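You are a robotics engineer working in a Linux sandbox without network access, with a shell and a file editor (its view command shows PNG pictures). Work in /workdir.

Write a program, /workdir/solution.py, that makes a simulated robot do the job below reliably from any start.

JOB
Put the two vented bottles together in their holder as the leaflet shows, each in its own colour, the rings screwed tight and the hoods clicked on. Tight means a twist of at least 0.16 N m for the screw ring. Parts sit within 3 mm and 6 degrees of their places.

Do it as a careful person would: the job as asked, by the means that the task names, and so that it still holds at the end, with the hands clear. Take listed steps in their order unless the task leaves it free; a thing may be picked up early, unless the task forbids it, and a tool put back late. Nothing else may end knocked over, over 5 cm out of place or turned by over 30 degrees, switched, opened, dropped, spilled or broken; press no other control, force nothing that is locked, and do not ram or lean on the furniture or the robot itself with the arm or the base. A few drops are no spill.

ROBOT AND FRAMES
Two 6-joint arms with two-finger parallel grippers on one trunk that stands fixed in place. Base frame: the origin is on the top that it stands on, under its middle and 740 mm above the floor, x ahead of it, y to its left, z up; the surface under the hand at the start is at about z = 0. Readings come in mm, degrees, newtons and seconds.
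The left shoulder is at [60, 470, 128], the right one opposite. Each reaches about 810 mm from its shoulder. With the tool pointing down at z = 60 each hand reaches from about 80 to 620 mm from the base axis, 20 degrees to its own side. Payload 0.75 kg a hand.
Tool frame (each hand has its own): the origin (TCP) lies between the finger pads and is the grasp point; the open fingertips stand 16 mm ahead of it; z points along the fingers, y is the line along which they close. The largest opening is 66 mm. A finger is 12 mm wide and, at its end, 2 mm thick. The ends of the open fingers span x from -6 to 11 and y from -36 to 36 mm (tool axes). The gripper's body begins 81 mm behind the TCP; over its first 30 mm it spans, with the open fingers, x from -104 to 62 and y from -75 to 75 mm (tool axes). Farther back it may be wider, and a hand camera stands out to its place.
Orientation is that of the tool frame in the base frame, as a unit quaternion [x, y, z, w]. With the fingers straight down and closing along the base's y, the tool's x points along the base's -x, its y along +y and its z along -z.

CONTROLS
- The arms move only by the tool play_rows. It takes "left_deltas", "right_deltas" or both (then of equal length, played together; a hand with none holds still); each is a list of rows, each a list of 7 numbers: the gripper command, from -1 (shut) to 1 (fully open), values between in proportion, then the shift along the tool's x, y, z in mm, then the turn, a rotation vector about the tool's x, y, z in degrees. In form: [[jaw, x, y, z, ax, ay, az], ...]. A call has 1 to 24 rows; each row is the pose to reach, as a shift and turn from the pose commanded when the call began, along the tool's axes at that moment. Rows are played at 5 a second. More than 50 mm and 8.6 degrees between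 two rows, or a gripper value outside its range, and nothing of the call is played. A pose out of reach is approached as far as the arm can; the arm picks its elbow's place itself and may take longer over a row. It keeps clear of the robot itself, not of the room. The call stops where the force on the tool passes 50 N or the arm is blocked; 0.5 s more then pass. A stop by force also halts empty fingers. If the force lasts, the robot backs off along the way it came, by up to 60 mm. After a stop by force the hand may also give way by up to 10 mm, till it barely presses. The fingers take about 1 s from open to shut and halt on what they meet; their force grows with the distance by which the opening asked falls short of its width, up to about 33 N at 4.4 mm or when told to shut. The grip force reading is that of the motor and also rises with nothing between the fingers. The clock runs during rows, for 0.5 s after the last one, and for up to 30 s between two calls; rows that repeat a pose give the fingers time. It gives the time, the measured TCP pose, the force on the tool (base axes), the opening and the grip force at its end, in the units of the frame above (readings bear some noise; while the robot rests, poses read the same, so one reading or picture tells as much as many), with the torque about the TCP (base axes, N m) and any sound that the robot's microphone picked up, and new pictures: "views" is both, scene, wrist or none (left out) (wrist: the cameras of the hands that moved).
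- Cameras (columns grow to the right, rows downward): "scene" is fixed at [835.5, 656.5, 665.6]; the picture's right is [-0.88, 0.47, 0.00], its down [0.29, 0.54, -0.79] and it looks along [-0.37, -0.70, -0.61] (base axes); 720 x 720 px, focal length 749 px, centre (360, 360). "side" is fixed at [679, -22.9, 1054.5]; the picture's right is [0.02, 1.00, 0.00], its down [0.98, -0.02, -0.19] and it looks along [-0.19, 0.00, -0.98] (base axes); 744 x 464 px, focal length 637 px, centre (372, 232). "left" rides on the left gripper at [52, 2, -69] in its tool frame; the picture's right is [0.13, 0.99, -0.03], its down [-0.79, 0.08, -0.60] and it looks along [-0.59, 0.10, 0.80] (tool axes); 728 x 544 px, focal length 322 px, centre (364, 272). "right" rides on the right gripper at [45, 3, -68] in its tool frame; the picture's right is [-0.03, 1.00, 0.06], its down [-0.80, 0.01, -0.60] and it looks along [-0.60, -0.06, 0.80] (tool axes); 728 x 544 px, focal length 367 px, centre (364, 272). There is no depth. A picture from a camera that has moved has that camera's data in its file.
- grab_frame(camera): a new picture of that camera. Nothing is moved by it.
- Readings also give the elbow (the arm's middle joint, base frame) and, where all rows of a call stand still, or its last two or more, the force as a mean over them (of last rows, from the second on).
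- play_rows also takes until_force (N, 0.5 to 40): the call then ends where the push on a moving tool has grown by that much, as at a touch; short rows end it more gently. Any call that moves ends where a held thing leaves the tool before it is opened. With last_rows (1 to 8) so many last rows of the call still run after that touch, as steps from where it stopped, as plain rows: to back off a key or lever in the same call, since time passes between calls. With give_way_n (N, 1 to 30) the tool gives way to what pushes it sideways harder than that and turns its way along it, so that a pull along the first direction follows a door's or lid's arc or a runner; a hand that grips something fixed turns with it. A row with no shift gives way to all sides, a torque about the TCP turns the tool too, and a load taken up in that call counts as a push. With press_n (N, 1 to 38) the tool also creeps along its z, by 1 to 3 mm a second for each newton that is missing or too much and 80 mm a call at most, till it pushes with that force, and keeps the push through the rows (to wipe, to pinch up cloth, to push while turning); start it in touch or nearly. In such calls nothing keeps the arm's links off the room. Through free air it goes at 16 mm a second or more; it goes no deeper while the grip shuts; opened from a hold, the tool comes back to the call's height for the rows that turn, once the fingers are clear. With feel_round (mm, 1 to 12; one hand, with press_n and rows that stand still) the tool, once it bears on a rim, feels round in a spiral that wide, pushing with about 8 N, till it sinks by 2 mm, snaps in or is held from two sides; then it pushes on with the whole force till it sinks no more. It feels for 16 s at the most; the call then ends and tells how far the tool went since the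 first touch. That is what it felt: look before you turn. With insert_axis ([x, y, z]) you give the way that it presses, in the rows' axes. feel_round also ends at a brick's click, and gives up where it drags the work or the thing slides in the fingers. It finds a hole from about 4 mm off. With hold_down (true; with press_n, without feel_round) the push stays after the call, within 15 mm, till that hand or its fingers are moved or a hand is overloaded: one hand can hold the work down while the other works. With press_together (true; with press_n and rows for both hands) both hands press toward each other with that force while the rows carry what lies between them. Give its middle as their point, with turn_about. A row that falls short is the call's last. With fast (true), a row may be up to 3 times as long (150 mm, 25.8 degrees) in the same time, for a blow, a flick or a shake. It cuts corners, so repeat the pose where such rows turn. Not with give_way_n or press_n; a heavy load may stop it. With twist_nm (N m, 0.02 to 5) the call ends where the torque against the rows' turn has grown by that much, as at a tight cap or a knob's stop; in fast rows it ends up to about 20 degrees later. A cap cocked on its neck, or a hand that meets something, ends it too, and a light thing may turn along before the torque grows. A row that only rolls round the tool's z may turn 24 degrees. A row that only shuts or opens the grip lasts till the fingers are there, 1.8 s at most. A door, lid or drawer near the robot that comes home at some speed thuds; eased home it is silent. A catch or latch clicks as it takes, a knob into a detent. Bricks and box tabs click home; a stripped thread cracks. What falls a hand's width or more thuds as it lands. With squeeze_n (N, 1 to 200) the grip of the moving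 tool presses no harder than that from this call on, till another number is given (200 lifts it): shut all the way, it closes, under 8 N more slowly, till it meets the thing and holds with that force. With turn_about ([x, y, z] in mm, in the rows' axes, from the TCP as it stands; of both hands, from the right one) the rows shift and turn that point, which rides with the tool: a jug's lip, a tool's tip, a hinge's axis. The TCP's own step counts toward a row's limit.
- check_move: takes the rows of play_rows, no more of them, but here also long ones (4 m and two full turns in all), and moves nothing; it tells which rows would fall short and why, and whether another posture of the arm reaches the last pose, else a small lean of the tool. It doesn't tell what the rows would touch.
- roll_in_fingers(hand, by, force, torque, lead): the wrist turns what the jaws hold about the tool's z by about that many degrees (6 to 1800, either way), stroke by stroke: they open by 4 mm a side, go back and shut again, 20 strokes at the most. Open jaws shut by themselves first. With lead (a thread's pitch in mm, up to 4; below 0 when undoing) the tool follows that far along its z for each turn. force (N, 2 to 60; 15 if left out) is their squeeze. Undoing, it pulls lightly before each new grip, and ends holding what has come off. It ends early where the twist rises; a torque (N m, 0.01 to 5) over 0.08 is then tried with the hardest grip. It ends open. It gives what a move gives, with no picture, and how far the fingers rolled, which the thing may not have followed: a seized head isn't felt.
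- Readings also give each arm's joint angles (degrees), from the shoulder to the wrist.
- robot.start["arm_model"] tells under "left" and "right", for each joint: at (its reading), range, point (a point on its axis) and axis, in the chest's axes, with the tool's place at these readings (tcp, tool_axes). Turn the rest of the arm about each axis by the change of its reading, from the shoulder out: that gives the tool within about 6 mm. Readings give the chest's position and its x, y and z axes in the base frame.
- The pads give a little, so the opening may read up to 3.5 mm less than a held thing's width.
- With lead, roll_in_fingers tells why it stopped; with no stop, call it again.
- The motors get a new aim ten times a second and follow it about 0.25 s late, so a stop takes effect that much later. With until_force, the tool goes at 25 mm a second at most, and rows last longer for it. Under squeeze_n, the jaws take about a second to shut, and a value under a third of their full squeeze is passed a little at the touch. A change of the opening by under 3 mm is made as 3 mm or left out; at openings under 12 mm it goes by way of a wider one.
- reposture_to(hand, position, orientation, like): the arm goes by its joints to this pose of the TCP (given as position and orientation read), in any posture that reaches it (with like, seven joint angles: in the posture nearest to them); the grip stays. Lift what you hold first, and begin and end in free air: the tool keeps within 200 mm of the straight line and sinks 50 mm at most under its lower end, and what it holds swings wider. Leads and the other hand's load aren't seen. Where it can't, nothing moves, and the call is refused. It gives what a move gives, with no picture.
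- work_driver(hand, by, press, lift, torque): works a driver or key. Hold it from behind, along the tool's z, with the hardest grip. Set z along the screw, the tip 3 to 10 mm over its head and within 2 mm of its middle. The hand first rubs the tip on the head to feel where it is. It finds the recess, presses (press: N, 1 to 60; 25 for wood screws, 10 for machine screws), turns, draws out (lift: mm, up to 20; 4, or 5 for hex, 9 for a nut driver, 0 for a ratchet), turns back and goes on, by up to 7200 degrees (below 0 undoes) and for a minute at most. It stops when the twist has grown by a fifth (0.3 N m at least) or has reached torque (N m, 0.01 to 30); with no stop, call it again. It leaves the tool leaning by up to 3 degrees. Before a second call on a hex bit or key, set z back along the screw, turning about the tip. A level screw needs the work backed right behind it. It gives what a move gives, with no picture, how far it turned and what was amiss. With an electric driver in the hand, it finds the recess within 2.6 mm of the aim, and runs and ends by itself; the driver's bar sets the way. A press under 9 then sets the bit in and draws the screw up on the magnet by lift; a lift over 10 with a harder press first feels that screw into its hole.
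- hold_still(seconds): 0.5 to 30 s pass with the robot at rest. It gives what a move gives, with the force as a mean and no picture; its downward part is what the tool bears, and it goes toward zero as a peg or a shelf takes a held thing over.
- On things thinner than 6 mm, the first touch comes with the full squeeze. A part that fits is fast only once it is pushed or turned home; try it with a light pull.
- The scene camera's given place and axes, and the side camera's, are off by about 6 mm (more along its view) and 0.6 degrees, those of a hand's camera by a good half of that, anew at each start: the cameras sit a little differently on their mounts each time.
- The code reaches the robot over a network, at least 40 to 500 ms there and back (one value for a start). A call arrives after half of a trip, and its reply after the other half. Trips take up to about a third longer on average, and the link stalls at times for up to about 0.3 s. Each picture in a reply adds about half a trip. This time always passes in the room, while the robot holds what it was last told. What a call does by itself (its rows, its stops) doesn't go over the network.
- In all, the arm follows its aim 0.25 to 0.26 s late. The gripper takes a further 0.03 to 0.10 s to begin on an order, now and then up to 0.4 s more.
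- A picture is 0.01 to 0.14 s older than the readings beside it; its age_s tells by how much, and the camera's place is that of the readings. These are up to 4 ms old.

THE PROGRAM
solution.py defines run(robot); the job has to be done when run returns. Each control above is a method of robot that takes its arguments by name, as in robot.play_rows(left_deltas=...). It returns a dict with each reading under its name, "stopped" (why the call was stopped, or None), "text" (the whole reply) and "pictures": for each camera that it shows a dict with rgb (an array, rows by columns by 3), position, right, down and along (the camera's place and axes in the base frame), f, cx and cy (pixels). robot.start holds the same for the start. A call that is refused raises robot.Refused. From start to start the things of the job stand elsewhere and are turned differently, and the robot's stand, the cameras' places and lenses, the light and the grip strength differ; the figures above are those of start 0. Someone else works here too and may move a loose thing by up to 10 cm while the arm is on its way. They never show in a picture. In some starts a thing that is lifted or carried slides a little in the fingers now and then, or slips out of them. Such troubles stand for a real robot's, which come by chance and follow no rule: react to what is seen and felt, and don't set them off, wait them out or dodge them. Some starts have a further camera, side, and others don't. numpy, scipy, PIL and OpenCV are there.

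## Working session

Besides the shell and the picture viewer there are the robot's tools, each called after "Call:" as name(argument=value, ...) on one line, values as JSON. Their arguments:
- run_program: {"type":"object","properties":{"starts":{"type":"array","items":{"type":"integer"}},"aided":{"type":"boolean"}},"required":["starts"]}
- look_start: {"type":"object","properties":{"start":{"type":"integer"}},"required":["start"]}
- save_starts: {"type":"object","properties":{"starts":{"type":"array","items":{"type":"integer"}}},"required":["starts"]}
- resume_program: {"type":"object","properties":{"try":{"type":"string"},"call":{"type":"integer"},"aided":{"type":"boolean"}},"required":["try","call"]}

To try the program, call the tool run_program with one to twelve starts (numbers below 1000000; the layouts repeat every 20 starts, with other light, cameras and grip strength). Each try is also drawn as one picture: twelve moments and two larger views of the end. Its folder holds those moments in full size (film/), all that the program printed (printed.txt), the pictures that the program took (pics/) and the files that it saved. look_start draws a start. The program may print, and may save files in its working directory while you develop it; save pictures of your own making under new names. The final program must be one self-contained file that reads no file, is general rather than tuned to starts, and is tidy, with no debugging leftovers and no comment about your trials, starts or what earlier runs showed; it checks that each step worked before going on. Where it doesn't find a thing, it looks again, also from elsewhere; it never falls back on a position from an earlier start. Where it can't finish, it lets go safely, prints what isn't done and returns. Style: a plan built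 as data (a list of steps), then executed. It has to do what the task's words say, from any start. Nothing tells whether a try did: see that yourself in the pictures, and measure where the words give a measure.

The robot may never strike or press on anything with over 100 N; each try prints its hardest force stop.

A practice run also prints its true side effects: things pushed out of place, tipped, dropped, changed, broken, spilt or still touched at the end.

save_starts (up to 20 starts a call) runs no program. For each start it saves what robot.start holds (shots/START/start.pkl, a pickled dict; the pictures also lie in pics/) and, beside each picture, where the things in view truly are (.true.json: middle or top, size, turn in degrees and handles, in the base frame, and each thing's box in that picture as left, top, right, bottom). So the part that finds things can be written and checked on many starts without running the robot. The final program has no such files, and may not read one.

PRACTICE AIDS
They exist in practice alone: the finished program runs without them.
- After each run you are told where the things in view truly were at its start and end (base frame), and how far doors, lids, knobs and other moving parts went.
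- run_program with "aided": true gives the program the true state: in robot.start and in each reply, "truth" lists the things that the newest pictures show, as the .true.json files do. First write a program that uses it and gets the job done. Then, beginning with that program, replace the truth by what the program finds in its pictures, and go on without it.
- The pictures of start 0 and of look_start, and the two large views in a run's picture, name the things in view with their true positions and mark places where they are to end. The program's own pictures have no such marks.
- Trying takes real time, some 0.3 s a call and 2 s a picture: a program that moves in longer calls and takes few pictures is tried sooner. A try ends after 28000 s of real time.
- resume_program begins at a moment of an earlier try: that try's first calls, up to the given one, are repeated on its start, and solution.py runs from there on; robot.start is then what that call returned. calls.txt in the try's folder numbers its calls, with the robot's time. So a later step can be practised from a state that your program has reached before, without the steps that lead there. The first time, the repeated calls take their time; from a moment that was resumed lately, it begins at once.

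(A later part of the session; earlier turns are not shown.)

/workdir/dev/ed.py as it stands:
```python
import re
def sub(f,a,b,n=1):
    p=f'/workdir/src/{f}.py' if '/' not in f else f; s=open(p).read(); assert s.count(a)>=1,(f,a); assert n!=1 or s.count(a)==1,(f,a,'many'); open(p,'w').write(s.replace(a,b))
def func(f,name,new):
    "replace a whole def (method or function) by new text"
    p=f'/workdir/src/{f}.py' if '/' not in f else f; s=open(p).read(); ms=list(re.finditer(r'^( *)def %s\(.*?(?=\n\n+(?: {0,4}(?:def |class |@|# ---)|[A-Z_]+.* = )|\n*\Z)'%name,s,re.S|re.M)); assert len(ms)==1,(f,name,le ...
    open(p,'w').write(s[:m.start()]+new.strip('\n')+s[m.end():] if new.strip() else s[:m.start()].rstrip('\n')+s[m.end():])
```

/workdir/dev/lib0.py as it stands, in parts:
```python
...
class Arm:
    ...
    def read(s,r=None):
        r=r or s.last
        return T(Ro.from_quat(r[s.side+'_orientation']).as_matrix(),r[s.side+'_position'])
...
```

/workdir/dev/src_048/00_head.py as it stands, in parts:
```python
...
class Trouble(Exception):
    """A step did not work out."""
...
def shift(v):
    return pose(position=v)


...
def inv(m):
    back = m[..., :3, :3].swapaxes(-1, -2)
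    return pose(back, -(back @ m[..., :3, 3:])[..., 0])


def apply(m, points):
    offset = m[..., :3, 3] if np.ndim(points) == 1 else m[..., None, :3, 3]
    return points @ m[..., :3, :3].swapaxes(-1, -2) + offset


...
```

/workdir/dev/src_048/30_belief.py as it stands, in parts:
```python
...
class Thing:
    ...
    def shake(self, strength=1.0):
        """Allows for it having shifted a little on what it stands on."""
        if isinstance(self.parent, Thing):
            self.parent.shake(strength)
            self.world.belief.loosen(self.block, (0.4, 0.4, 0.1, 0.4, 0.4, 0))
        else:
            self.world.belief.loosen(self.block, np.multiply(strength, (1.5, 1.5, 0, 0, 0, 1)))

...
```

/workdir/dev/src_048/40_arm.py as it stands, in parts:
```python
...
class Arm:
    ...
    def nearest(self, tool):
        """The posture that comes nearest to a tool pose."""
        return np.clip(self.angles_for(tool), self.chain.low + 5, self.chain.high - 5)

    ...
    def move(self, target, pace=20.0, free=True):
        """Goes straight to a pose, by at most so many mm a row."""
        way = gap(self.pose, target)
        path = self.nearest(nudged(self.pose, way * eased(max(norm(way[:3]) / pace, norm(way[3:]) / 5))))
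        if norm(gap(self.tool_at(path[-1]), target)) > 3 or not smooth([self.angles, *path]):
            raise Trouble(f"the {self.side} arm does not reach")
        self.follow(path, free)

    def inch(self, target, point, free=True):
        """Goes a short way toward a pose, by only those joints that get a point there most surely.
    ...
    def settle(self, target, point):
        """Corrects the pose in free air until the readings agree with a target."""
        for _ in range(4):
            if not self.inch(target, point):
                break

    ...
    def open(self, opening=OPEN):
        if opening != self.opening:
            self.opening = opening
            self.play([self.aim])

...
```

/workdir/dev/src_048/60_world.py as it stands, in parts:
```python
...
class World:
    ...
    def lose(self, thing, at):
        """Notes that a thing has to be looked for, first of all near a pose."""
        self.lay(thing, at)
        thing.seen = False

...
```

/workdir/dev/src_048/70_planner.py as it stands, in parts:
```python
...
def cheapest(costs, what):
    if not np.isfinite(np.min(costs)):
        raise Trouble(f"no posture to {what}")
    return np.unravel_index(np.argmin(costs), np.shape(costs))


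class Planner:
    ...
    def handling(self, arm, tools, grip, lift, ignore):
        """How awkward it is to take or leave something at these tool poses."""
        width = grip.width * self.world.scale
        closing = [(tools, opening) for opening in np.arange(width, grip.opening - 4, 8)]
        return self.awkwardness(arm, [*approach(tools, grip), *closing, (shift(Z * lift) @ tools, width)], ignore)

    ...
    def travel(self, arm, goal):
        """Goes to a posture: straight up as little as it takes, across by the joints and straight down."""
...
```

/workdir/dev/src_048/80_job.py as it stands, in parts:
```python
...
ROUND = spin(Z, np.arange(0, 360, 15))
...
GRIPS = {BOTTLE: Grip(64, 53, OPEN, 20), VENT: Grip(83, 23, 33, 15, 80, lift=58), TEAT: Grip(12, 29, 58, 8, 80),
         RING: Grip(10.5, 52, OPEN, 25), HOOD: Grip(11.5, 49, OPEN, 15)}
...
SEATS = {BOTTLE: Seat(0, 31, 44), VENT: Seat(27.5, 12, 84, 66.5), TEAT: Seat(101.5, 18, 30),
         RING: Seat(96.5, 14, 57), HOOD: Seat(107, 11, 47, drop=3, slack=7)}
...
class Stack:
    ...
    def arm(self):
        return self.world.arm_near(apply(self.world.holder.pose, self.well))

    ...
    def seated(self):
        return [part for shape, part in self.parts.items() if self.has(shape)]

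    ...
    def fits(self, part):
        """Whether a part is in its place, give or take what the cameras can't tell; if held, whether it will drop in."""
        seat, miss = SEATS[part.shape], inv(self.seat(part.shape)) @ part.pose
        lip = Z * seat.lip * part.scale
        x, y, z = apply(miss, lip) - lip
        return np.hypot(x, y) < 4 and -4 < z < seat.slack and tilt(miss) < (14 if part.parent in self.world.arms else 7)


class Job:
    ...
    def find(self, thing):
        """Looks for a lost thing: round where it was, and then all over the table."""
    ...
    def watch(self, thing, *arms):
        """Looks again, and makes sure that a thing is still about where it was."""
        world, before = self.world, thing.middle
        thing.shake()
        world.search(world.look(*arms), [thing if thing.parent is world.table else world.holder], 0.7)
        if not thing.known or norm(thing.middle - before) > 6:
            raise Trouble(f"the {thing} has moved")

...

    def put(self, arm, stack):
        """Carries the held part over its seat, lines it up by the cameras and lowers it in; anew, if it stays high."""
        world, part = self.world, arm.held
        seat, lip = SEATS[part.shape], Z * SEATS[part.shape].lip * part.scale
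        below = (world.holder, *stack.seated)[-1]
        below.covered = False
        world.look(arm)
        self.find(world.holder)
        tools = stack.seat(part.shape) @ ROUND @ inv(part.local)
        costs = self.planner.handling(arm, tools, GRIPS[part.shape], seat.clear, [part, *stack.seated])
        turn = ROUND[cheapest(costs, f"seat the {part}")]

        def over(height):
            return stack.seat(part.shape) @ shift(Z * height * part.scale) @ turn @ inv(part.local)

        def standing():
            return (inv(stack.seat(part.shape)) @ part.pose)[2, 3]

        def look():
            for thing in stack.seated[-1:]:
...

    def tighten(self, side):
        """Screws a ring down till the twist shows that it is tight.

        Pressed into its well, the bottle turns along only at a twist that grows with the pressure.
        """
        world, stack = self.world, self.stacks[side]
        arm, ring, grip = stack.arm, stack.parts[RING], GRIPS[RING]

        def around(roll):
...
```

View /workdir/v/a.png

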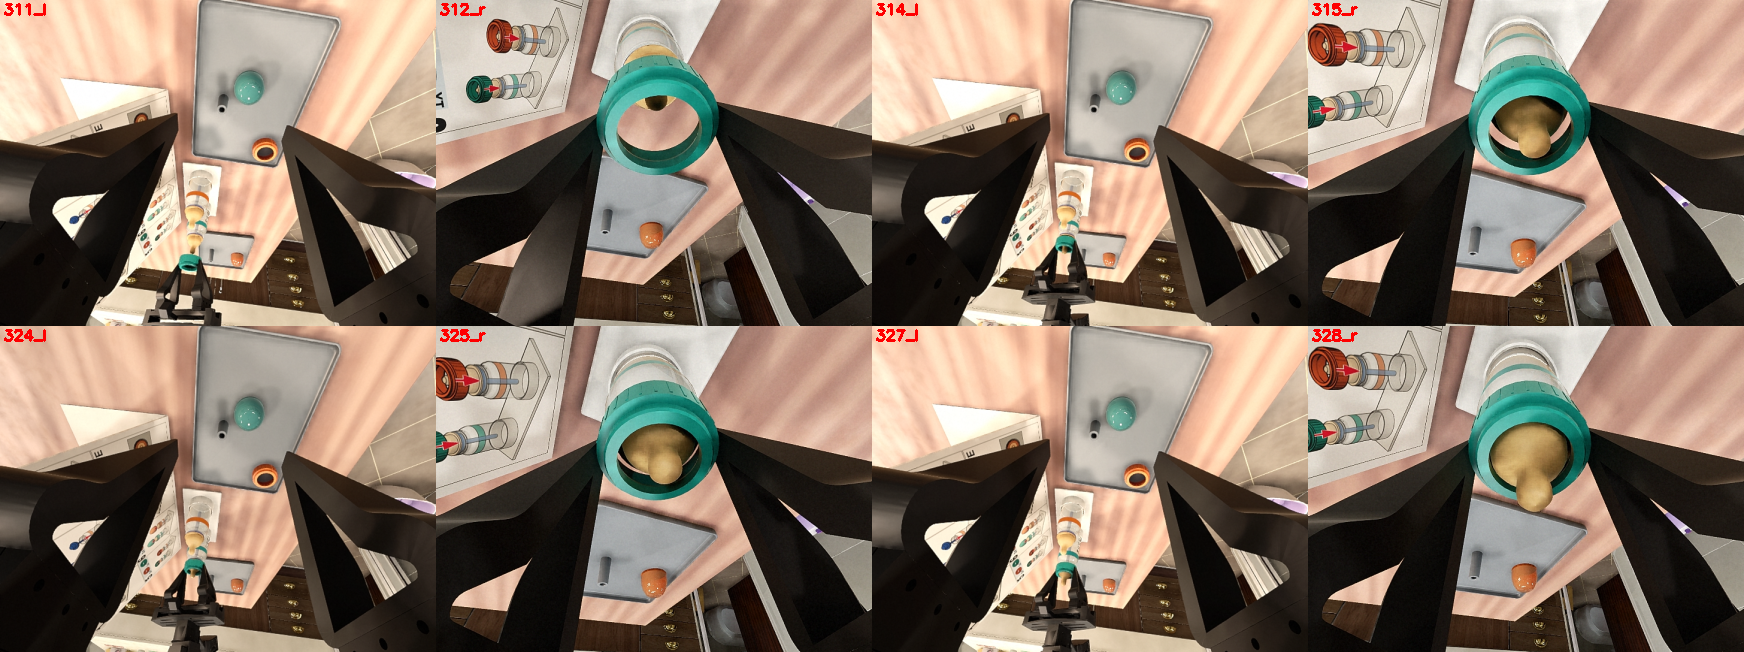

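```bash
cd /workdir && cat src/40_arm.py src/30_belief.py
```

```text
# ---------------------------------------------------------------- arms

DOWN = spin(Y, 180)
ROLL = np.eye(6)[5]


def pointing(position, toward, lean=0.0, roll=0.0):
    """A tool pose with the fingers leaning from straight down toward a heading."""
    return shift(position) @ spin(Z, toward) @ spin(Y, -lean) @ DOWN @ spin(Z, roll)


def smooth(path):
    """Whether no joint leaps between the postures of a path."""
    return abs(np.diff(path, axis=0)).max() < 25


def camera_pose(picture):
    return squared_up([picture["right"], picture["down"], picture["along"]], picture["position"])


class Arm:
    """One arm. It speaks of true poses, and makes up for its joints' offsets, sag and friction."""

    # Spread of the lasting errors: joint offsets, the pose of the foot, the pose of the camera.
    SPREAD = (1.2, 1, 1, 3, 2.5, 3, 4, 4, 4, 0.3, 0.3, 0.3, 4, 4, 4, 0.3, 0.3, 0.3)
    WOBBLE = (0.03, 0.05, 0.06, 0.1, 0.1, 0.1)  # what the joint offsets change by with posture
    SLOP = np.array([0.06, 0.2, 0.3, 0.1, 0.15, 0.2])  # how far off its goal a moved joint comes to rest
    STIFFNESS = np.radians([43, 265, 227, 78, 37, 10.4])  # N m for each degree

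    def __init__(self, robot, side, belief):
        self.robot, self.side, self.belief = robot, side, belief
        self.sign = 1 if side == "left" else -1
        self.chain = Chain(robot.start["arm_model"][side], np.array(robot.start["chest position"]))
        self.low = np.maximum(self.chain.low + 4, [-150, -150, 13, -170, 10, -180])
        self.high = np.minimum(self.chain.high - 4, [150, 25, 155, 170, 125, 180])
        self.block = belief.add(self.SPREAD)
        self.wobbles = itertools.cycle([belief.add(self.WOBBLE) for _ in range(10)])
        self.wobble = next(self.wobbles)
        self.trim, self.white = np.zeros((2, 6)), np.ones(3, np.float32)
        self.opening, self.grasped, self.held, self.heard = OPEN, 0, None, ""
        self.note(robot.start)
        self.mount = inv(self.chain.tool(self.angles)) @ camera_pose(robot.start["pictures"][side])
        self.aim, self.aim_known = self.angles - self.band(self.angles).mean(0), False

    def note(self, reply):
        self.reply = reply
        self.heard += str(reply.get("heard", ""))
        read = pose(Rotation.from_quat(self.reading("orientation")).as_matrix(), self.reading("position"))
        told, solved = self.chain.from_reading(self.reading("joint angles")), self.chain.solve(read)
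        self.angles = solved if abs(solved - told).max() < 1.5 else told

    def reading(self, name):
        return self.reply[f"{self.side}_{name}"]

    def photograph(self):
        picture = self.robot.grab_frame(camera=self.side)["pictures"][self.side]
        self.angles = self.chain.solve(camera_pose(picture) @ inv(self.mount))
        self.wobble = next(self.wobbles)
        self.belief.restart(self.wobble, self.WOBBLE)
        return picture

    @property
    def offsets(self):
        return self.belief.value[self.block[:6]] + self.belief.value[self.wobble]

    @property
    def foot(self):
        shoulder = shift(self.chain.shoulder)
        return nudged(shoulder, self.belief.value[self.block[6:12]]) @ inv(shoulder)

    def tool_at(self, angles):
        return self.foot @ self.chain.tool(angles + self.offsets)

    @property
    def pose(self):
        return self.tool_at(self.angles)

    @property
    def camera(self):
        return self.pose @ nudged(self.mount, self.belief.value[self.block[12:]])

    def twists(self):
        """How each unknown moves the tool."""
        twists, foot = np.zeros((6, len(self.belief.value))), self.foot
        axes, pivots = self.chain.joints(self.angles + self.offsets)
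        twists[:, self.block[:6]] = twists[:, self.wobble] = hinges(axes @ foot[:3, :3].T, apply(foot, pivots))
        twists[:, self.block[6:12]] = nudge_twists(np.eye(4), apply(foot, self.chain.shoulder))
        return twists

    def camera_twists(self):
        twists = self.twists()
        twists[:, self.block[12:]] = nudge_twists(self.pose, self.camera[:3, 3])
        return twists

    def angles_for(self, tool):
        return self.chain.solve(inv(self.foot) @ tool) - self.offsets

    def nearest(self, tool):
        """The posture that comes nearest to a tool pose."""
        return np.clip(self.angles_for(tool), self.chain.low + 5, self.chain.high - 5)

    def rise(self, angles, height):
        """A path straight up from a posture, as nearly as the arm can."""
        return np.r_[[angles], self.nearest(shift(Z * height * eased(height / 30)) @ self.tool_at(angles))]

    def body(self, angles, opening):
        """Centres and radii of balls that cover the fingers, the hand and the links."""
        cuts = np.array([TIP, 11, 5, -2, -10, -20, -30, -42, -50, -58, -70, -81])
        fingers = np.reshape([finger_cuts(opening, sign, cuts) for sign in (-1, 1)], (-1, 3))
        frames = [self.foot @ frame for frame in self.chain.frames(angles + self.offsets)]
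        centres = [apply(frames[5] @ Chain.TOOL, np.r_[fingers, PALM[:, :3]]),
                   apply(frames[2], FOREARM[:, :3]), apply(frames[1], UPPER_ARM[:, :3])]
        return np.concatenate(centres, -2), np.r_[np.zeros(len(fingers)), PALM[:, 3], FOREARM[:, 3], UPPER_ARM[:, 3]]

    def band(self, angles):
        """Where the joints come to rest against their aim, after rising (row 0) or falling (row 1)."""
        upper, fore = np.cos(np.radians([angles[1], angles[1] + angles[2]]))
        load = upper + fore
        return self.trim + [[-0.3, 0.54 * load - 0.4, 0.3 * fore, -0.2, -0.1, -0.2],
                            [0.3, 1.3 * load - 0.15, 1.15 * fore, 0.2, 0.3, 0.2]]

    def jump(self, angles):
        """Lets the robot find its own way to a posture, which also tells what the motors aim at."""
        aim = angles - self.band(angles).mean(0)
        target = self.chain.tool(aim)
        self.note(self.robot.reposture_to(
            hand=self.side, position=target[:3, 3].tolist(), like=self.chain.to_reading(aim),
            orientation=Rotation.from_matrix(target[:3, :3]).as_quat().tolist()))
        self.aim, self.aim_known = aim, True
        self.check()

    def play(self, aims, **options):
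        """Plays one row for each set of joint aims."""
        for chunk in np.array_split(aims, -(-len(aims) // 24)):
            steps = inv(self.chain.tool(self.aim)) @ self.chain.tool(chunk)
            rows = np.c_[np.full(len(chunk), 2 * self.opening / OPEN - 1), steps[:, :3, 3], rotvec(steps)]
            self.note(self.robot.play_rows(**{f"{self.side}_deltas": rows.tolist()}, **options))
            self.aim = chunk[-1]
            self.check()

    def check(self):
        if self.reply["stopped"] or "out of reach" in self.reply["text"]:
            self.aim, self.aim_known = self.angles - self.band(self.angles).mean(0), False
            raise Trouble(f"the {self.side} arm stopped: {self.reply['stopped'] or 'out of reach'}")

    def follow(self, path, free=True):
        """Brings the joints along a path, aiming past each posture by what friction holds back.

        In free air, what is left over at the end teaches how much that is.
        """
        start = reached = self.angles
        way, aims = np.zeros(6, int), []
        for angles in path:
            moving = abs(angles - reached) > self.SLOP / 3
            way = np.where(moving, angles < reached, way)
            reached, band = np.where(moving, angles, reached), self.band(angles)
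            aims.append(reached - np.where(reached != start, band[way, range(6)], band.mean(0)))
        self.play(aims + aims[-1:])
        if free:
            strayed = (reached == start) & (abs(self.angles - start) > 0.25)
            way = np.where(strayed, self.angles < start, way)
            miss = np.clip(self.angles - self.aim - band[way, range(6)], -0.6, 0.6) * (strayed | (reached != start))
            self.trim = np.clip(self.trim + miss * np.where(way == [[0], [1]], 0.4, 0.15), -1.5, 1.5)
            if norm(gap(self.pose, self.tool_at(path[-1]))[:3]) > 15 and norm(self.reading("wrist_force")) > 22:
                raise Trouble(f"the {self.side} arm is blocked")

    def route(self, start, goal):
        """A path that eases from one posture to another, at a pace that rows allow."""
        tools = self.chain.tool(np.linspace(start, goal, 21))
        steps = inv(tools[:-1]) @ tools[1:]
        rows = 20 * max(norm(steps[:, :3, 3], axis=1).max() / 32, norm(rotvec(steps), axis=1).max() / 6.5)
        return start + (goal - start) * eased(rows)

    def move(self, target, pace=20.0, free=True):
        """Goes straight to a pose, by at most so many mm a row."""
        way = gap(self.pose, target)
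        path = self.nearest(nudged(self.pose, way * eased(max(norm(way[:3]) / pace, norm(way[3:]) / 5))))
        if norm(gap(self.tool_at(path[-1]), target)) > 3 or not smooth([self.angles, *path]):
            raise Trouble(f"the {self.side} arm does not reach")
        self.follow(path, free)

    def inch(self, target, point, free=True):
        """Goes a short way toward a pose, by only those joints that get a point there most surely.

        Tells whether moving was worth it at all.
        """
        weights, choices = (1, 1, 0.4, 0.5, 0.5, 0.2), grid(*[(0, 1)] * 6)
        axes, pivots = self.chain.joints(self.angles)
        levers = apply(self.chain.tool(self.angles), point) - pivots
        effects = np.c_[np.radians(np.cross(axes, levers)), axes] * weights
        miss = gap(self.pose @ shift(point), target @ shift(point))
        steps = (miss * weights) @ np.linalg.pinv(effects * choices[..., None])
        cost = (np.square(steps @ effects - miss * weights).sum(1) + 0.03 * np.square(steps).sum(1)
                + choices @ np.square(self.SLOP * norm(effects, axis=1)) + 0.25 * choices.any(1))
        if cost.argmin():
            self.follow(self.angles + steps[cost.argmin()] * eased(norm(miss) / 6), free)
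        return cost.argmin() > 0

    def settle(self, target, point):
        """Corrects the pose in free air until the readings agree with a target."""
        for _ in range(4):
            if not self.inch(target, point):
                break

    def push(self, at, force):
        """Pushes down with a force, held up over a pose by what the tool bears on."""
        angles = self.angles_for(shift(Z * (self.pose[2, 3] - at[2, 3])) @ at)
        axes, pivots = self.chain.joints(angles)
        torques = (np.cross(self.chain.tool(angles)[:3, 3] - pivots, -Z * force) * axes).sum(1) / 1000
        aim = np.where(ROLL, self.angles, angles + torques / self.STIFFNESS) - self.band(angles).mean(0)
        self.play([*np.linspace(self.aim, aim, 5)[1:], aim])

    def relax(self):
        """Stops pushing against anything."""
        low, high = self.angles - self.band(self.angles)[::-1]
        if abs(self.aim - np.clip(self.aim, low, high)).max() > 0.5:
            self.play(self.route(self.aim, (low + high) / 2))

    def roll(self, degrees):
        """Turns the last joint alone. Tells the torque against turning onward that is read afterwards."""
        self.play(np.linspace(self.aim, self.aim + ROLL * degrees, int(abs(degrees) / 18) + 2)[1:])
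        return -self.chain.tool(self.angles)[:3, 2] @ self.reading("ft_torque")

    def open(self, opening=OPEN):
        if opening != self.opening:
            self.opening = opening
            self.play([self.aim])

    def shut(self, squeeze):
        self.opening = 0
        self.play([self.aim], squeeze_n=squeeze)
        self.grasped = self.reading("width")
        return self.grasped

    def lost_hold(self):
        self.play([self.aim] * 3)
        return self.reading("width") < 0.6 * self.grasped


# ---------------------------------------------------------------- what is known

class Belief:
    """All unknown errors: their best values, and their mean and covariance before the newest look."""

    def __init__(self):
        self.value, self.mean, self.covariance = np.zeros(0), np.zeros(0), np.zeros((0, 0))

    def add(self, spread):
        block = np.arange(len(self.value), len(self.value) + len(spread))
        self.value, self.mean, self.covariance = (
            np.pad(array, (0, len(spread))) for array in (self.value, self.mean, self.covariance))
        self.forget(block, spread)
        return block

    def forget(self, block, spread):
        """Drops what pictures told about these unknowns, but keeps their values as a first guess."""
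        self.mean[block] = self.covariance[block] = self.covariance[:, block] = 0
        self.loosen(block, spread)

    def restart(self, block, spread):
        self.value[block] = 0
        self.forget(block, spread)

    def loosen(self, block, spread):
        self.covariance[block, block] += np.square(spread)

    def posterior(self, information):
        covariance = np.linalg.solve(np.eye(len(self.value)) + self.covariance @ information, self.covariance)
        return (covariance + covariance.T) / 2

    def improve(self, information, pull):
        self.value = self.mean + self.posterior(information) @ (pull + information @ (self.value - self.mean))

    def accept(self, information):
        self.mean, self.covariance = self.value.copy(), self.posterior(information)


@dataclass
class Evidence:
    """How much outline should show in some views, and how much was found; a whole one counts 1."""

    shown: float = 0.0
    found: float = 0.0
    clear: float = 0.0  # how much was found of the outline of its clear pieces

    def __add__(self, other):
        return Evidence(self.shown + other.shown, self.found + other.found, self.clear + other.clear)

    @property
    def support(self):
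        return self.found / max(self.shown, 1e-6)

    @property
    def lacking(self):
        return self.shown > 0.45 and self.support < 0.25


class Thing:
    """A thing, at an uncertain pose on its parent: the table, the holder or an arm."""

    def __init__(self, world, shape, tint):
        self.world, self.shape, self.tint = world, shape, tint
        self.block = world.belief.add(np.zeros(6))
        self.parent = self.anchor = None
        self.seen, self.covered, self.evidence = False, False, Evidence()

    def __str__(self):
        return self.shape.name if self.tint == "pale" else f"{self.tint} {self.shape.name}"

    def attach(self, parent, at, spread):
        self.parent, self.anchor, self.seen = parent, inv(parent.pose) @ at, True
        self.world.belief.restart(self.block, spread)

    @property
    def known(self):
        return self.seen and (self.parent.known if isinstance(self.parent, Thing) else True)

    @property
    def scale(self):
        return self.world.scale if self.shape.scales else 1.0

    @property
    def local(self):
        middle = shift(self.shape.middle)
        return nudged(self.anchor @ middle, self.world.belief.value[self.block]) @ inv(middle)

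    @property
    def pose(self):
        return self.parent.pose @ self.local

    @property
    def middle(self):
        return apply(self.pose, self.shape.middle * self.scale)

    def points(self, at):
        return apply(at, self.shape.points * self.scale)

    def shake(self, strength=1.0):
        """Allows for it having shifted a little on what it stands on."""
        if isinstance(self.parent, Thing):
            self.parent.shake(strength)
            self.world.belief.loosen(self.block, (0.4, 0.4, 0.1, 0.4, 0.4, 0))
        else:
            self.world.belief.loosen(self.block, np.multiply(strength, (1.5, 1.5, 0, 0, 0, 1)))

    def twists(self):
        """How each unknown moves it."""
        twists = self.parent.twists()
        twists[:, self.block] = nudge_twists(self.parent.pose, apply(self.pose, self.shape.middle))
        return twists

    def distance(self, points, cutoff=70.0):
        """How far points lie from it; all that is farther than the cutoff counts as that far."""
        local = apply(inv(self.pose), points) / self.scale
        near = np.square(local - self.shape.middle).sum(-1) < (self.shape.extent + cutoff) ** 2
        distance = np.full(near.shape, cutoff)
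        if near.any():
            distance[near] = np.min([piece.distance(local[near]) for piece in self.shape.pieces], 0) * self.scale
        return distance


class Table:
    """The level top on which everything stands."""

    SPREAD = (7.0,)

    def __init__(self, belief):
        self.belief, self.block = belief, belief.add(self.SPREAD)

    @property
    def height(self):
        return self.belief.value[self.block[0]]

    @property
    def pose(self):
        return shift(Z * self.height)

    def twists(self):
        twists = np.zeros((6, len(self.belief.value)))
        twists[2, self.block] = 1
        return twists
```

```bash
cd /workdir && python3 - <<'E'
import sys; sys.path.insert(0,'dev')
from ed import sub,func
func('80_job','put','''
    def put(self, arm, stack):
        """Carries the held part over its seat, lines it up by the cameras and lowers it in; anew, if it stays high."""
        world, part, below = self.world, arm.held, stack.seated[-1:]
        seat, lip = SEATS[part.shape], Z * SEATS[part.shape].lip * part.scale
        world.look(arm)
        self.find(world.holder)
        tools = stack.seat(part.shape) @ ROUND @ inv(part.local)
        costs = self.planner.handling(arm, tools, GRIPS[part.shape], seat.clear, [part, *stack.seated])
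        turn = ROUND[cheapest(costs, f"seat the {part}")]
@@
''') if 0 else None
s=open('src/80_job.py').read()
a=s.index('        world, part = self.world, arm.held\n        seat, lip'); b=s.index('    def tighten')
s=s[:a]+'''        world, part, below = self.world, arm.held, stack.seated[-1:]
        seat, lip = SEATS[part.shape], Z * SEATS[part.shape].lip * part.scale
        world.look(arm)
        self.find(world.holder)
        tools = stack.seat(part.shape) @ ROUND @ inv(part.local)
        costs = self.planner.handling(arm, tools, GRIPS[part.shape], seat.clear, [part, *stack.seated])
        turn = ROUND[cheapest(costs, f"seat the {part}")]

        def over(height):
            return stack.seat(part.shape) @ shift(Z * height * part.scale) @ turn @ inv(part.local)

        def standing():
            return (inv(stack.seat(part.shape)) @ part.pose)[2, 3]

        def look():
            for thing in below:
                thing.covered = False
                thing.shake()
            self.watch(world.holder, *world.arms)

        def line_up(height, free=True):
            arm.move(over(height), pace=12, free=free)
            look()
            arm.settle(over(height), apply(part.local, lip))

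        self.planner.travel(arm, arm.nearest(over(seat.clear)))
        line_up(seat.clear)
        if below and below == [thing for thing in stack.seated if thing.evidence.lacking]:
            world.lose(below[0], below[0].pose)
            raise Trouble(f"the {below[0]} has left its place")
        for again, highest in enumerate((4.4, 4.8, seat.slack)):
            line_up(seat.entry, free=not again)
            for height in np.maximum((seat.entry - 15, -3, -7), seat.drop):
                if standing() > 1:
                    arm.inch(over(height), apply(part.local, lip), free=False)
            look()
            if stack.fits(part) and standing() < highest:
                return
        raise Trouble(f"the {part} does not go in")

'''+s[b:]
open('src/80_job.py','w').write(s)
E
cat dev/q20.py dev/q21.py; cd dev; python3 q20.py | cut -c1-260
```

```text
from post import *
r,job=surveyed('047_start169'); w=job.world; print(w.scale,w.table.height,w.leaflet.middle)
w.lay(w.holder,shift((418,-8,0))@spin(Z,101))
for s in ('left','right'): seat(job,s,BOTTLE,VENT,TEAT)
R=job.stacks['right'].parts; L=job.stacks['left'].parts
for ns in ((257,258),(259,260),(294,295),(296,297),(300,),(302,)):
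    for a in w.arms: w.belief.loosen(a.block[:9],Planner.DRIFT)
    look(r,w,*ns); report(w,w.holder,R[BOTTLE],R[TEAT],L[TEAT],R[RING])
dump(job,'/tmp/j169.pkl')
from post import *
r=Spy('047_start169'); job=undump('/tmp/j169.pkl',r); w=job.world; st=job.stacks['right']; R=st.parts; L=job.stacks['left'].parts; ring=R[RING]; a=w.left; g=GRIPS[RING]
arm,tool=job.choose(ring,g,st.seat(RING)@ROUND,57,st.seated); print('choice now',arm.side,180-tilt(tool),arm.angles_for(tool),' at 302:',180-tilt(a.pose),a.angles)
arms_for(r,w,[308],{'left':51}); ring.attach(a,shift(Z*20)@ring.pose,HELD); a.held=ring; print('local',ring.local[:3,3])
ims=[]
for ns in ((308,),(312,313),(317,318),(327,328),(339,340),(358,),(361,362)):
    if ns[0]==312: w.belief.loosen(a.block[:9],Planner.DRIFT)
    if ns[0]>308: R[TEAT].shake(); w.holder.shake()
    vs=look(r,w,*ns,left=51); report(w,w.holder,R[BOTTLE],R[TEAT],ring)
    print('  ',ns[0],'ring off seat',(inv(st.seat(RING))@ring.pose)[:3,3],'angles',a.angles,'lean %.0f'%(180-tilt(a.pose)),'offs',a.offsets,'\n    ',nearest(job,a,a.angles,51))
    ims.append(overlay(w,vs[0],.6))
sheet(ims[:6],3)
1.0085404969135512 -1.559016654545948 [251.3 -62.9 130.2]
holder [417.0 -12.0  15.0] t0 1.5/0.63 | teal bottle [427.0 -70.0  57.0] t0 1.5/0.95 | latex teat [428.0 -69.0 129.0] t1 2.0/0.89 | latex teat [407.0  46.0 129.0] t0 1.0/0.00 | teal ring [485.0 250.0  12.0] t0 1.0/0.82
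holder [417.0 -12.0  15.0] t0 1.5/0.63 | teal bottle [427.0 -70.0  57.0] t0 1.5/0.93 | latex teat [428.0 -69.0 129.0] t1 2.0/0.89 | latex teat [407.0  46.0 129.0] t0 1.0/0.00 | teal ring [485.0 249.0  12.0] t0 1.0/0.80
holder [417.0 -11.0  15.0] t0 1.5/0.87 | teal bottle [428.0 -69.0  57.0] t0 1.6/0.88 | latex teat [428.0 -68.0 129.0] t1 1.6/0.86 | latex teat [406.0  47.0 129.0] t1 1.9/0.91 | teal ring [485.0 250.0  12.0] t0 0.4/0.95
holder [417.0 -11.0  15.0] t0 1.5/0.87 | teal bottle [428.0 -69.0  57.0] t0 1.6/0.88 | latex teat [428.0 -68.0 130.0] t1 1.6/0.85 | latex teat [406.0  47.0 130.0] t1 1.9/0.92 | teal ring [485.0 250.0  12.0] t0 0.4/0.97
holder [418.0 -11.0  15.0] t0 0.7/0.31 | teal bottle [428.0 -69.0  57.0] t0 0.6/1.00 | latex teat [428.0 -68.0 129.0] t1 0.9/0.78 | latex teat [407.0  48.0 129.0] t1 0.9/0.83 | teal ring [485.0 250.0  12.0] t0 1.0/0.79
holder [418.0 -11.0  14.0] t0 0.7/0.14 | teal bottle [428.0 -69.0  57.0] t0 0.6/0.95 | latex teat [428.0 -68.0 129.0] t1 0.8/0.56 | latex teat [407.0  48.0 129.0] t1 0.7/0.75 | teal ring [485.0 250.0  11.0] t0 1.0/0.87
```

```bash
cd /workdir && cat dev/e9.py dev/e13.py build.sh; cat dev/harness.py | head -60; cat dev/brief.sh
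```

```text
LOST=[]
def experiment(robot):
    job=load_job(robot); steps=plan(job)
    def logged(text,act):
        dump(job,'dbg/job%04d.pkl'%robot.n); say('==',text,'t=%.0f wall=%.0f'%(robot.t,time.time()-robot.t0))
        if time.time()-robot.t0>3300: raise SystemError('too long')
        try: act()
        except Trouble as t:
            LOST.append('not to be found' in str(t))
            if sum(LOST)>1: raise SystemError(str(t))
            raise
    for s in steps: s.act=partial(logged,s.text,s.act)
    execute(robot,job,steps)

LOST=[]
def experiment(robot):
    job=load_job(robot); steps=plan(job)
    def logged(text,act):
        dump(job,'dbg/job%04d.pkl'%robot.n); say('==',text,'t=%.0f wall=%.0f'%(robot.t,time.time()-robot.t0))
        if time.time()-robot.t0>3300: raise SystemError('too long')
        try: act()
        except Trouble as t:
            LOST.append('not to be found' in str(t))
            if sum(LOST)>1: raise SystemError(str(t))
            raise
    for s in steps: s.act=partial(logged,s.text,s.act)
    execute(robot,job,steps)

RNG=np.random.default_rng(ST); DROPS=set() if ST<1000 else {ST%10,(ST+3)%10,(ST+7)%10}; CARRY=[0]; DONE=set()
@wrap(Arm,'follow')
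def _(old,a,path,free=True):
    p=a.held
    if p and id(p) not in DONE and norm(a.tool_at(path[-1])[:2,3]-a.pose[:2,3])>60:
        DONE.add(id(p)); CARRY[0]+=1
        if CARRY[0]-1 in DROPS:
            k=int(RNG.uniform(.05,.8)*len(path))+1; old(a,path[:k],False); w=a.reading('width'); say('DROP',p,p.middle.round())
            a.open(min(66,w+10)); a.play([a.aim]*3); a.opening=0; a.play([a.aim]*8)
            say('DROPPED',[(t['centre'],t['tilt']) for t in SPY.last if NAME.get(t['name'])==p.shape.name]); a.aim_known=False
            raise Trouble('the held thing left the tool')
    old(a,path,free)
#!/bin/bash
cd /workdir
if [ -z "$1" ]; then cat src/*.py > solution.py; else cat src/*.py dev/common.py dev/harness.py dev/$1.py > solution.py; fi
if [ -n "$2" ]; then echo "RESUME=('$2',$3)" >> solution.py; fi
python3 -m py_compile solution.py
# ---- dev harness: logs, overlays, checkpoints
ST=int(re.search(r'start(\d+)',os.getcwd()).group(1)); LOGF=open('my.txt','w'); os.makedirs('dbg',exist_ok=True); RESUME=None; SPY=None
def say(*a): LOGF.write('%d '%SPY.n+' '.join(map(str,a))+'\n'); LOGF.flush()
print=say
class Spy:
    def __init__(s,robot): s.r=robot; s.start=robot.start; s.t0=time.time(); s.Refused=robot.Refused; s.n=0; s.T={}; s.t=0
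    def __getattr__(s,name):
        def f(**k):
            s.n+=1; r=getattr(s.r,name)(**k); s.t=r.get('t',s.t)
            if name=='grab_frame': s.T[k['camera']]=r.get('truth',[])
            s.last=r.get('truth',[]); REPLIES.append((s.n,name,{k:v for k,v in r.items() if k not in('pictures','text','truth')},[(NAME.get(t['name']),t['centre'],t['tilt']) for t in s.last if t['name'] in NAME]))
            ex=[l for l in r['text'].split('\n') if not l.startswith(('left_','right_','chest','t:','left joints','right joints','taken','stops so far'))]
            if ex or r['stopped']: say('   #',name,ex,r['stopped'])
            return {k:v for k,v in r.items() if k!='truth'}
        return f
def wrap(cls,name):
    def deco(f):
        old=getattr(cls,name); setattr(cls,name,lambda *a,**k:f(old,*a,**k))
    return deco
@wrap(World,'update')
def _(old,w,views,*a,**k):
    T=[t for c in {v.arm.side for v in views} for t in SPY.T[c]]; lean=[copy.copy(v) for v in views]; was=w.in_sight
    for v in lean: v.rgb=v.tints=v.fringes=None
    dump((w,lean,T),'dbg/look%04d.pkl'%SPY.n); old(w,views,*a,**k)
    ims=[overlay(w,v,1 if len(views)<3 else .5) for v in views]; cols=min(5,len(ims)); ims+=[ims[0]*0]*(-len(ims)%cols)
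    cv2.imwrite('dbg/look%04d.jpg'%SPY.n,np.vstack([np.hstack(ims[i:i+cols]) for i in range(0,len(ims),cols)]))
    low=min((v.arm for v in views),key=lambda a:abs(a.pose[1,3]))
    near=sorted((x for x in was if x.evidence.shown>.1 or x.parent in w.arms),key=lambda x:norm(x.middle-low.pose[:3,3]))[:3 if len(views)<4 else 14]
    say('  look',low.side[0],*['%s%s %.1f/%.2f [%s]'%('' if x.seen else 'LOST ',x.shape.name[:3],x.evidence.shown,x.evidence.support,v3(x.middle-t['centre'])+' t%.0f/%d'%(tilt(x.pose),t['tilt']) if t else '') for x in near for t in [true_of(T,x)]])
@wrap(World,'trial')
def _(old,w,views,x,at):
    m,sa=old(w,views,x,at)
    if m>.35: say('    trial',x,'%.2f'%m,(views[0].camera@sa)[:3,3].round(),'t%.0f'%tilt(views[0].camera@sa),len(views))
    return m,sa
@wrap(Arm,'shut')
def _(old,a,*k):
    r=old(a,*k); say('  shut',a.side[0],r,'lean %.0f'%(180-tilt(a.pose)),a.angles.round().astype(int)); return r
@wrap(Arm,'settle')
def _(old,a,target,*k,**kw):
    n=SPY.n; g0=gap(target@shift(k[0]),a.pose@shift(k[0])); old(a,target,*k,**kw)
    say('  settle',SPY.n-n,v3(g0[:3]),'->',v3(gap(target@shift(k[0]),a.pose@shift(k[0]))[:5]))
PLAYS=[]; REPLIES=[]; TW=[]
@wrap(Arm,'roll')
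def _(old,a,d):
    r=old(a,d)
    if d==13: TW.append('%.0f'%(r*100))
    return r
@wrap(Arm,'push')
def _(old,a,at,f):
    old(a,at,f); TW.append('[%d:%.0f]'%(f,a.reading('wrist_force')[2]))
@wrap(Job,'let_go')
def _(old,*a):
    if TW: say('  twist',*TW); TW.clear()
    old(*a)
@wrap(Arm,'follow')
def _(old,a,path,free=True):
    q0,trim=a.angles,a.trim.copy(); old(a,path,free); PLAYS.append((SPY.n,a.side,free,q0,np.array(path),a.aim,a.angles,trim,str(a.held)))
@wrap(Stack,'fits')
def _(old,s,part):
    r=old(s,part); m=inv(s.seat(part.shape))@part.pose; lip=Z*SEATS[part.shape].lip*part.scale
#!/bin/bash
# brief.sh RUN : one line per step that was repeated / trouble
for d in /workdir/runs/$1_start*; do echo "--- $(basename $d)"; grep -v '  look\|trial\|settle\|  shut\|  fits\| twist\|heard: snap' $d/my.txt | cut -c1-${2:-150} | awk '/ == /{k=$0; sub(/^[0-9]+ == /,"",k); sub(/ t=.*/,"",k); if(k==last&&k!~/back/)print; last=k; next}{print}'; done
```

```bash
cd /workdir/dev && python3 q21.py | cut -c1-220 | head -9
```

```text
choice now left 40.23017213597129 [-10.6 -47.8  84.9 -50.1  59.7 116.2]  at 302: 39.86358638417434 [ -8.7 -50.9  85.1 -48.1  62.2 114.6]
local [ 9.7  2.2 16.0]
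holder [418.0 -11.0  15.0] t0 0.5/0.51 | teal bottle [428.0 -69.0  56.0] t0 0.6/1.00 | latex teat [428.0 -68.0 129.0] t1 0.5/0.91 | teal ring [485.0 248.0  28.0] t0 0.9/0.64
   308 ring off seat [ 301.1 -115.1  -86.2] angles [-10.6 -50.0  84.8 -48.8  61.3 113.4] lean 40 offs [-0.8 -0.3 -0.0  1.3 -1.4 -4.9] 
     11 tray [9, 28, 16] r0 ; 32 blue vent [0, 0, -145] r38 ; 32 blue vent [0, 0, -145] r38
holder [418.0 -10.0  15.0] t0 0.8/0.79 | teal bottle [428.0 -68.0  57.0] t0 1.0/0.92 | latex teat [428.0 -68.0 129.0] t0 1.6/0.17 | teal ring [428.0 -68.0 169.0] t1 1.5/0.55
   312 ring off seat [ 1.2 -0.3 54.8] angles [-56.4 -42.7  42.6   5.1  52.4  -5.1] lean 40 offs [-0.7 -0.2 -0.1  1.5 -1.4 -5.0] 
     26 latex teat [9, 26, 16] r0 ; 32 blue vent [0, 0, -145] r38 ; 32 blue vent [0, 0, -145] r38
holder [418.0 -10.0  15.0] t0 0.9/0.79 | teal bottle [428.0 -69.0  57.0] t0 2.0/0.03 | latex teat [428.0 -68.0 129.0] t0 0.8/0.04 | teal ring [417.0 -76.0 137.0] t1 1.5/0.56
```

```bash
cd /workdir && cat dev/ends.py; python3 dev/ends.py 049
```

```text
"ends.py RUNNO : the end views of a batch -> v/a.png"
import cv2,glob,sys,numpy as np
ims=[]
for f in sorted(glob.glob(f'/workdir/runs/{sys.argv[1]}_start*/film.png')):
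    im=cv2.resize(cv2.imread(f)[600:1000,690:1230],(378,280),interpolation=cv2.INTER_AREA); cv2.putText(im,f.split('start')[1].split('/')[0],(5,25),0,.9,(0,0,255),2); ims.append(im)
ims+=[ims[0]*0]*(-len(ims)%4); cv2.imwrite('/workdir/v/a.png',np.vstack([np.hstack(ims[i:i+4]) for i in range(0,len(ims),4)]))
```

View /workdir/v/a.png

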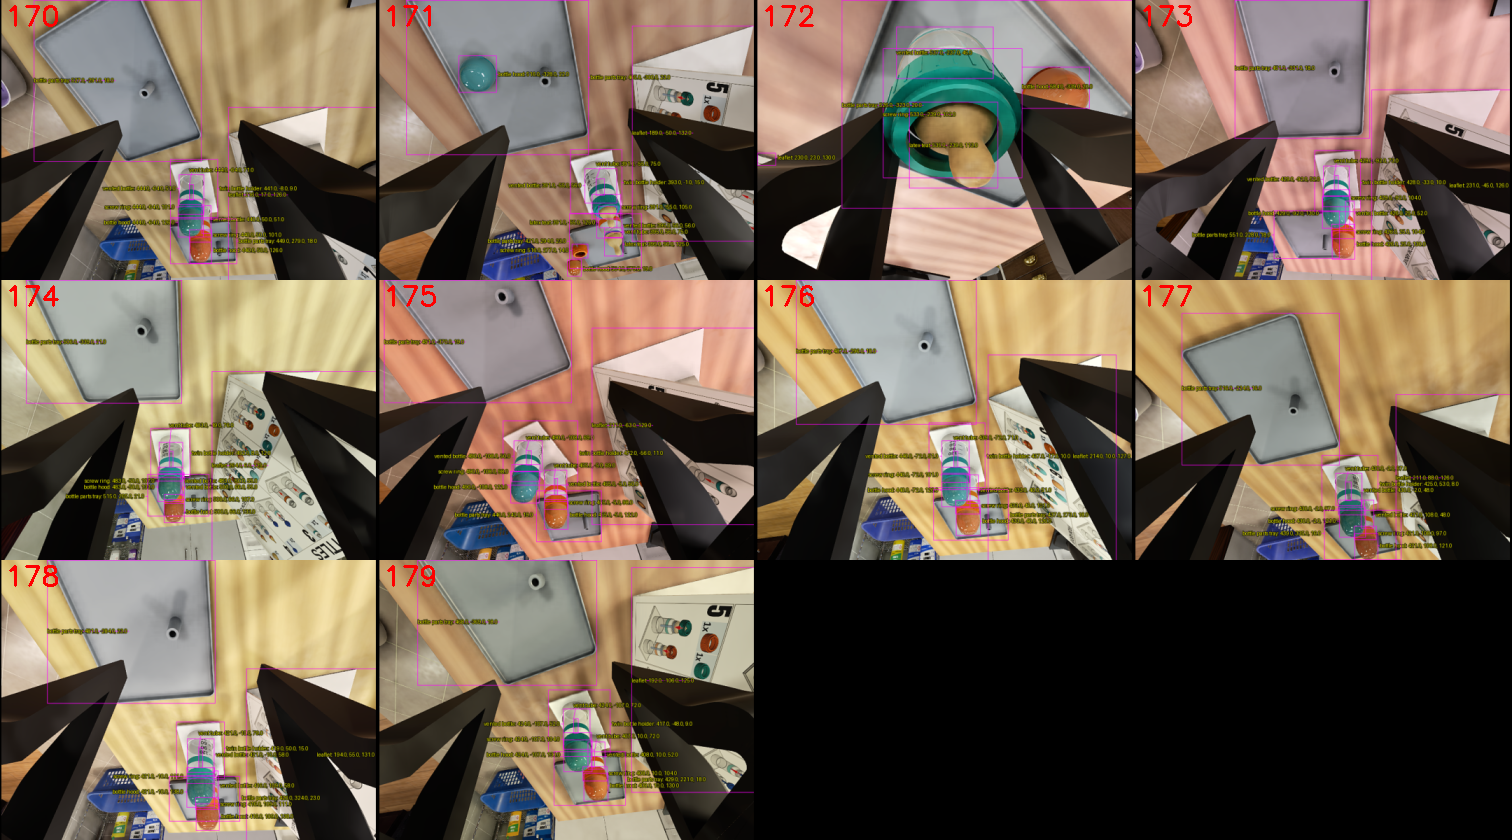

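```bash
cd /workdir; cat dev/e15.py dev/e12.py dev/e11.py | cut -c1-200 | head -90
```

```text
def experiment(robot):
    job=load_job(robot); w=job.world; st=job.stacks['left']; st.sign=1; st.twists=[]; part=st.parts[RING]; grip=GRIPS[RING]
    arm,tool=job.choose(part,grip,st.seat(RING)@ROUND,57,st.seated)
    def show(tag):
        r=min((t for t in robot.last if NAME.get(t['name'])=='ring'),key=lambda t:norm(t['centre']-arm.pose[:3,3])); t=max((t for t in robot.last if NAME.get(t['name'])=='tray'),key=lambda t:t['centre
        say(tag,'ring',r['centre'],r['yaw'],r['tilt'],'tray',t['centre'],t['yaw'],t['tilt'],'F',arm.reading('wrist_force'),'T',arm.reading('ft_torque'),'w',arm.reading('width'),'z %.1f lean %.1f'%(arm
    job.close_in(part,grip,arm,shift(-Z*4)@tool); arm.shut(200); show('shut')
    way=w.astride(part); at=arm.pose
    edge = shift(part.pose[:3, 3] + way * part.shape.radius * part.scale)
    for a in (6,10):
        arm.move(edge @ spin(np.cross(Z, way), a) @ inv(edge) @ at, free=False); show('pry %d'%a)
        for _ in range(4): arm.note(robot.hold_still(seconds=30)); show('  held')
    w.look(arm)
Job.reach=570
def experiment(robot):
    job=load_job(robot); w=job.world; st=job.stacks['left']; part=st.parts[RING]; grip=GRIPS[RING]
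    arm,tool=job.choose(part,grip,st.seat(RING)@ROUND,57,st.seated)
    def show(tag):
        r=min((t for t in robot.last if NAME.get(t['name'])=='ring'),key=lambda t:norm(t['centre']-arm.pose[:3,3])); t=max((t for t in robot.last if NAME.get(t['name'])=='tray'),key=lambda t:t['centre
        say(tag,'ring',r['centre'],r['yaw'],r['tilt'],'tray',t['centre'],t['yaw'],t['tilt'],'F',arm.reading('wrist_force'),'T',arm.reading('ft_torque'),'w',arm.reading('width'),'z %.1f roll %.0f'%(arm
    job.close_in(part,grip,arm,tool); at=arm.pose; arm.shut(200); show('shut')
    arm.push(at,44); show('push')
    for d in (5,5,5,-10,-10,-10,10,10,-5):
        arm.roll(d); show('roll')
    arm.relax(); show('relax')
    inward=w.astride(part); at=arm.pose
    for way in (inward,):
        edge = shift(part.pose[:3, 3] + way * part.shape.radius * part.scale)
        for a in (4,8,12,16,20,0):
            arm.move(edge @ spin(np.cross(Z, way), a) @ inv(edge) @ at, free=False); show('pry %d'%a)
    w.look(arm)
def experiment(robot):
    say(robot.start['text'])
    for row in ([1,0,0,0,0,0,0],[-1,0,0,0,0,0,0],[-1,0,0,1,0,0,0],[-1,0,0,-5,0,0,0],[-1,0,0,10,0,0,0],[-1,0,0,30,0,0,0],[-1,-10,0,0,0,0,0],[-1,-20,0,0,0,0,0],[-1,-30,0,0,0,0,0],[-1,-40,0,0,0,0,0],[-1,
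        say(row); robot.check_move(left_deltas=[row])
    for row in ([-1,0,0,0,0,0,0],[-1,0,0,-40,0,0,0]):
        r=robot.play_rows(left_deltas=[row]); say(r['left_joint angles'],r['left_position'])
    a=undump('/workdir/runs/012_start3/dbg/look0089.pkl',robot)[0].left; a.note(r)
    a.jump(np.array([-40.,-60,60,0,80,0]))
    for q in ([-40,-45,40,0,70,0],[-40,-40,30,0,70,0],[-40,-35,25,0,70,0],[-40,-35,20,0,70,0],[-40,-33,15,0,70,0],[-40,-30,10,0,70,0],[-40,-20,25,0,30,0],[-40,-15,25,0,15,0],[-40,-45,60,0,8,0],[-40,-4
        st=inv(a.chain.tool(a.aim))@a.chain.tool(np.linspace(a.aim,np.array(q,float),20)[1:]); say(q)
        robot.check_move(left_deltas=np.c_[-np.ones(19),st[:,:3,3],rotvec(st)].tolist())
```

```bash
cd /workdir && awk 'length>125{print FILENAME": "$0}' src/*.py; ./build.sh e9; sed -n 60,100p dev/harness.py | cut -c1-220
```

```text
src/60_world.py:                 found, shown = view.match(outline, apply(pose(rot(np.degrees(moves[:, 3:])), moves[:, :3]), outline.points), 6, free)
    r=old(s,part); m=inv(s.seat(part.shape))@part.pose; lip=Z*SEATS[part.shape].lip*part.scale
    if norm(m[:3,3])<40: say('  fits' if r else '  MISFIT',part,v3(apply(m,lip)-lip),'t%.1f'%tilt(m),'%.1f/%.2f'%(part.evidence.shown,part.evidence.support))
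    return r
def run(robot):
    global SPY
    SPY=Spy(robot)
    try: experiment(SPY)
    except Exception: say(traceback.format_exc())
    pickle.dump(PLAYS,open('plays.pkl','wb')); pickle.dump(REPLIES,open('replies.pkl','wb'))
    import resource; say('END t=%.0f wall=%.0f cpu=%.0f mem=%d'%(SPY.t,time.time()-SPY.t0,time.process_time(),resource.getrusage(0).ru_maxrss/1024))
def load_job(robot):
    if not RESUME: return Job(robot)
    job=undump('/workdir/runs/%s/dbg/job%04d.pkl'%RESUME,robot); robot.n=RESUME[1]; return job
```

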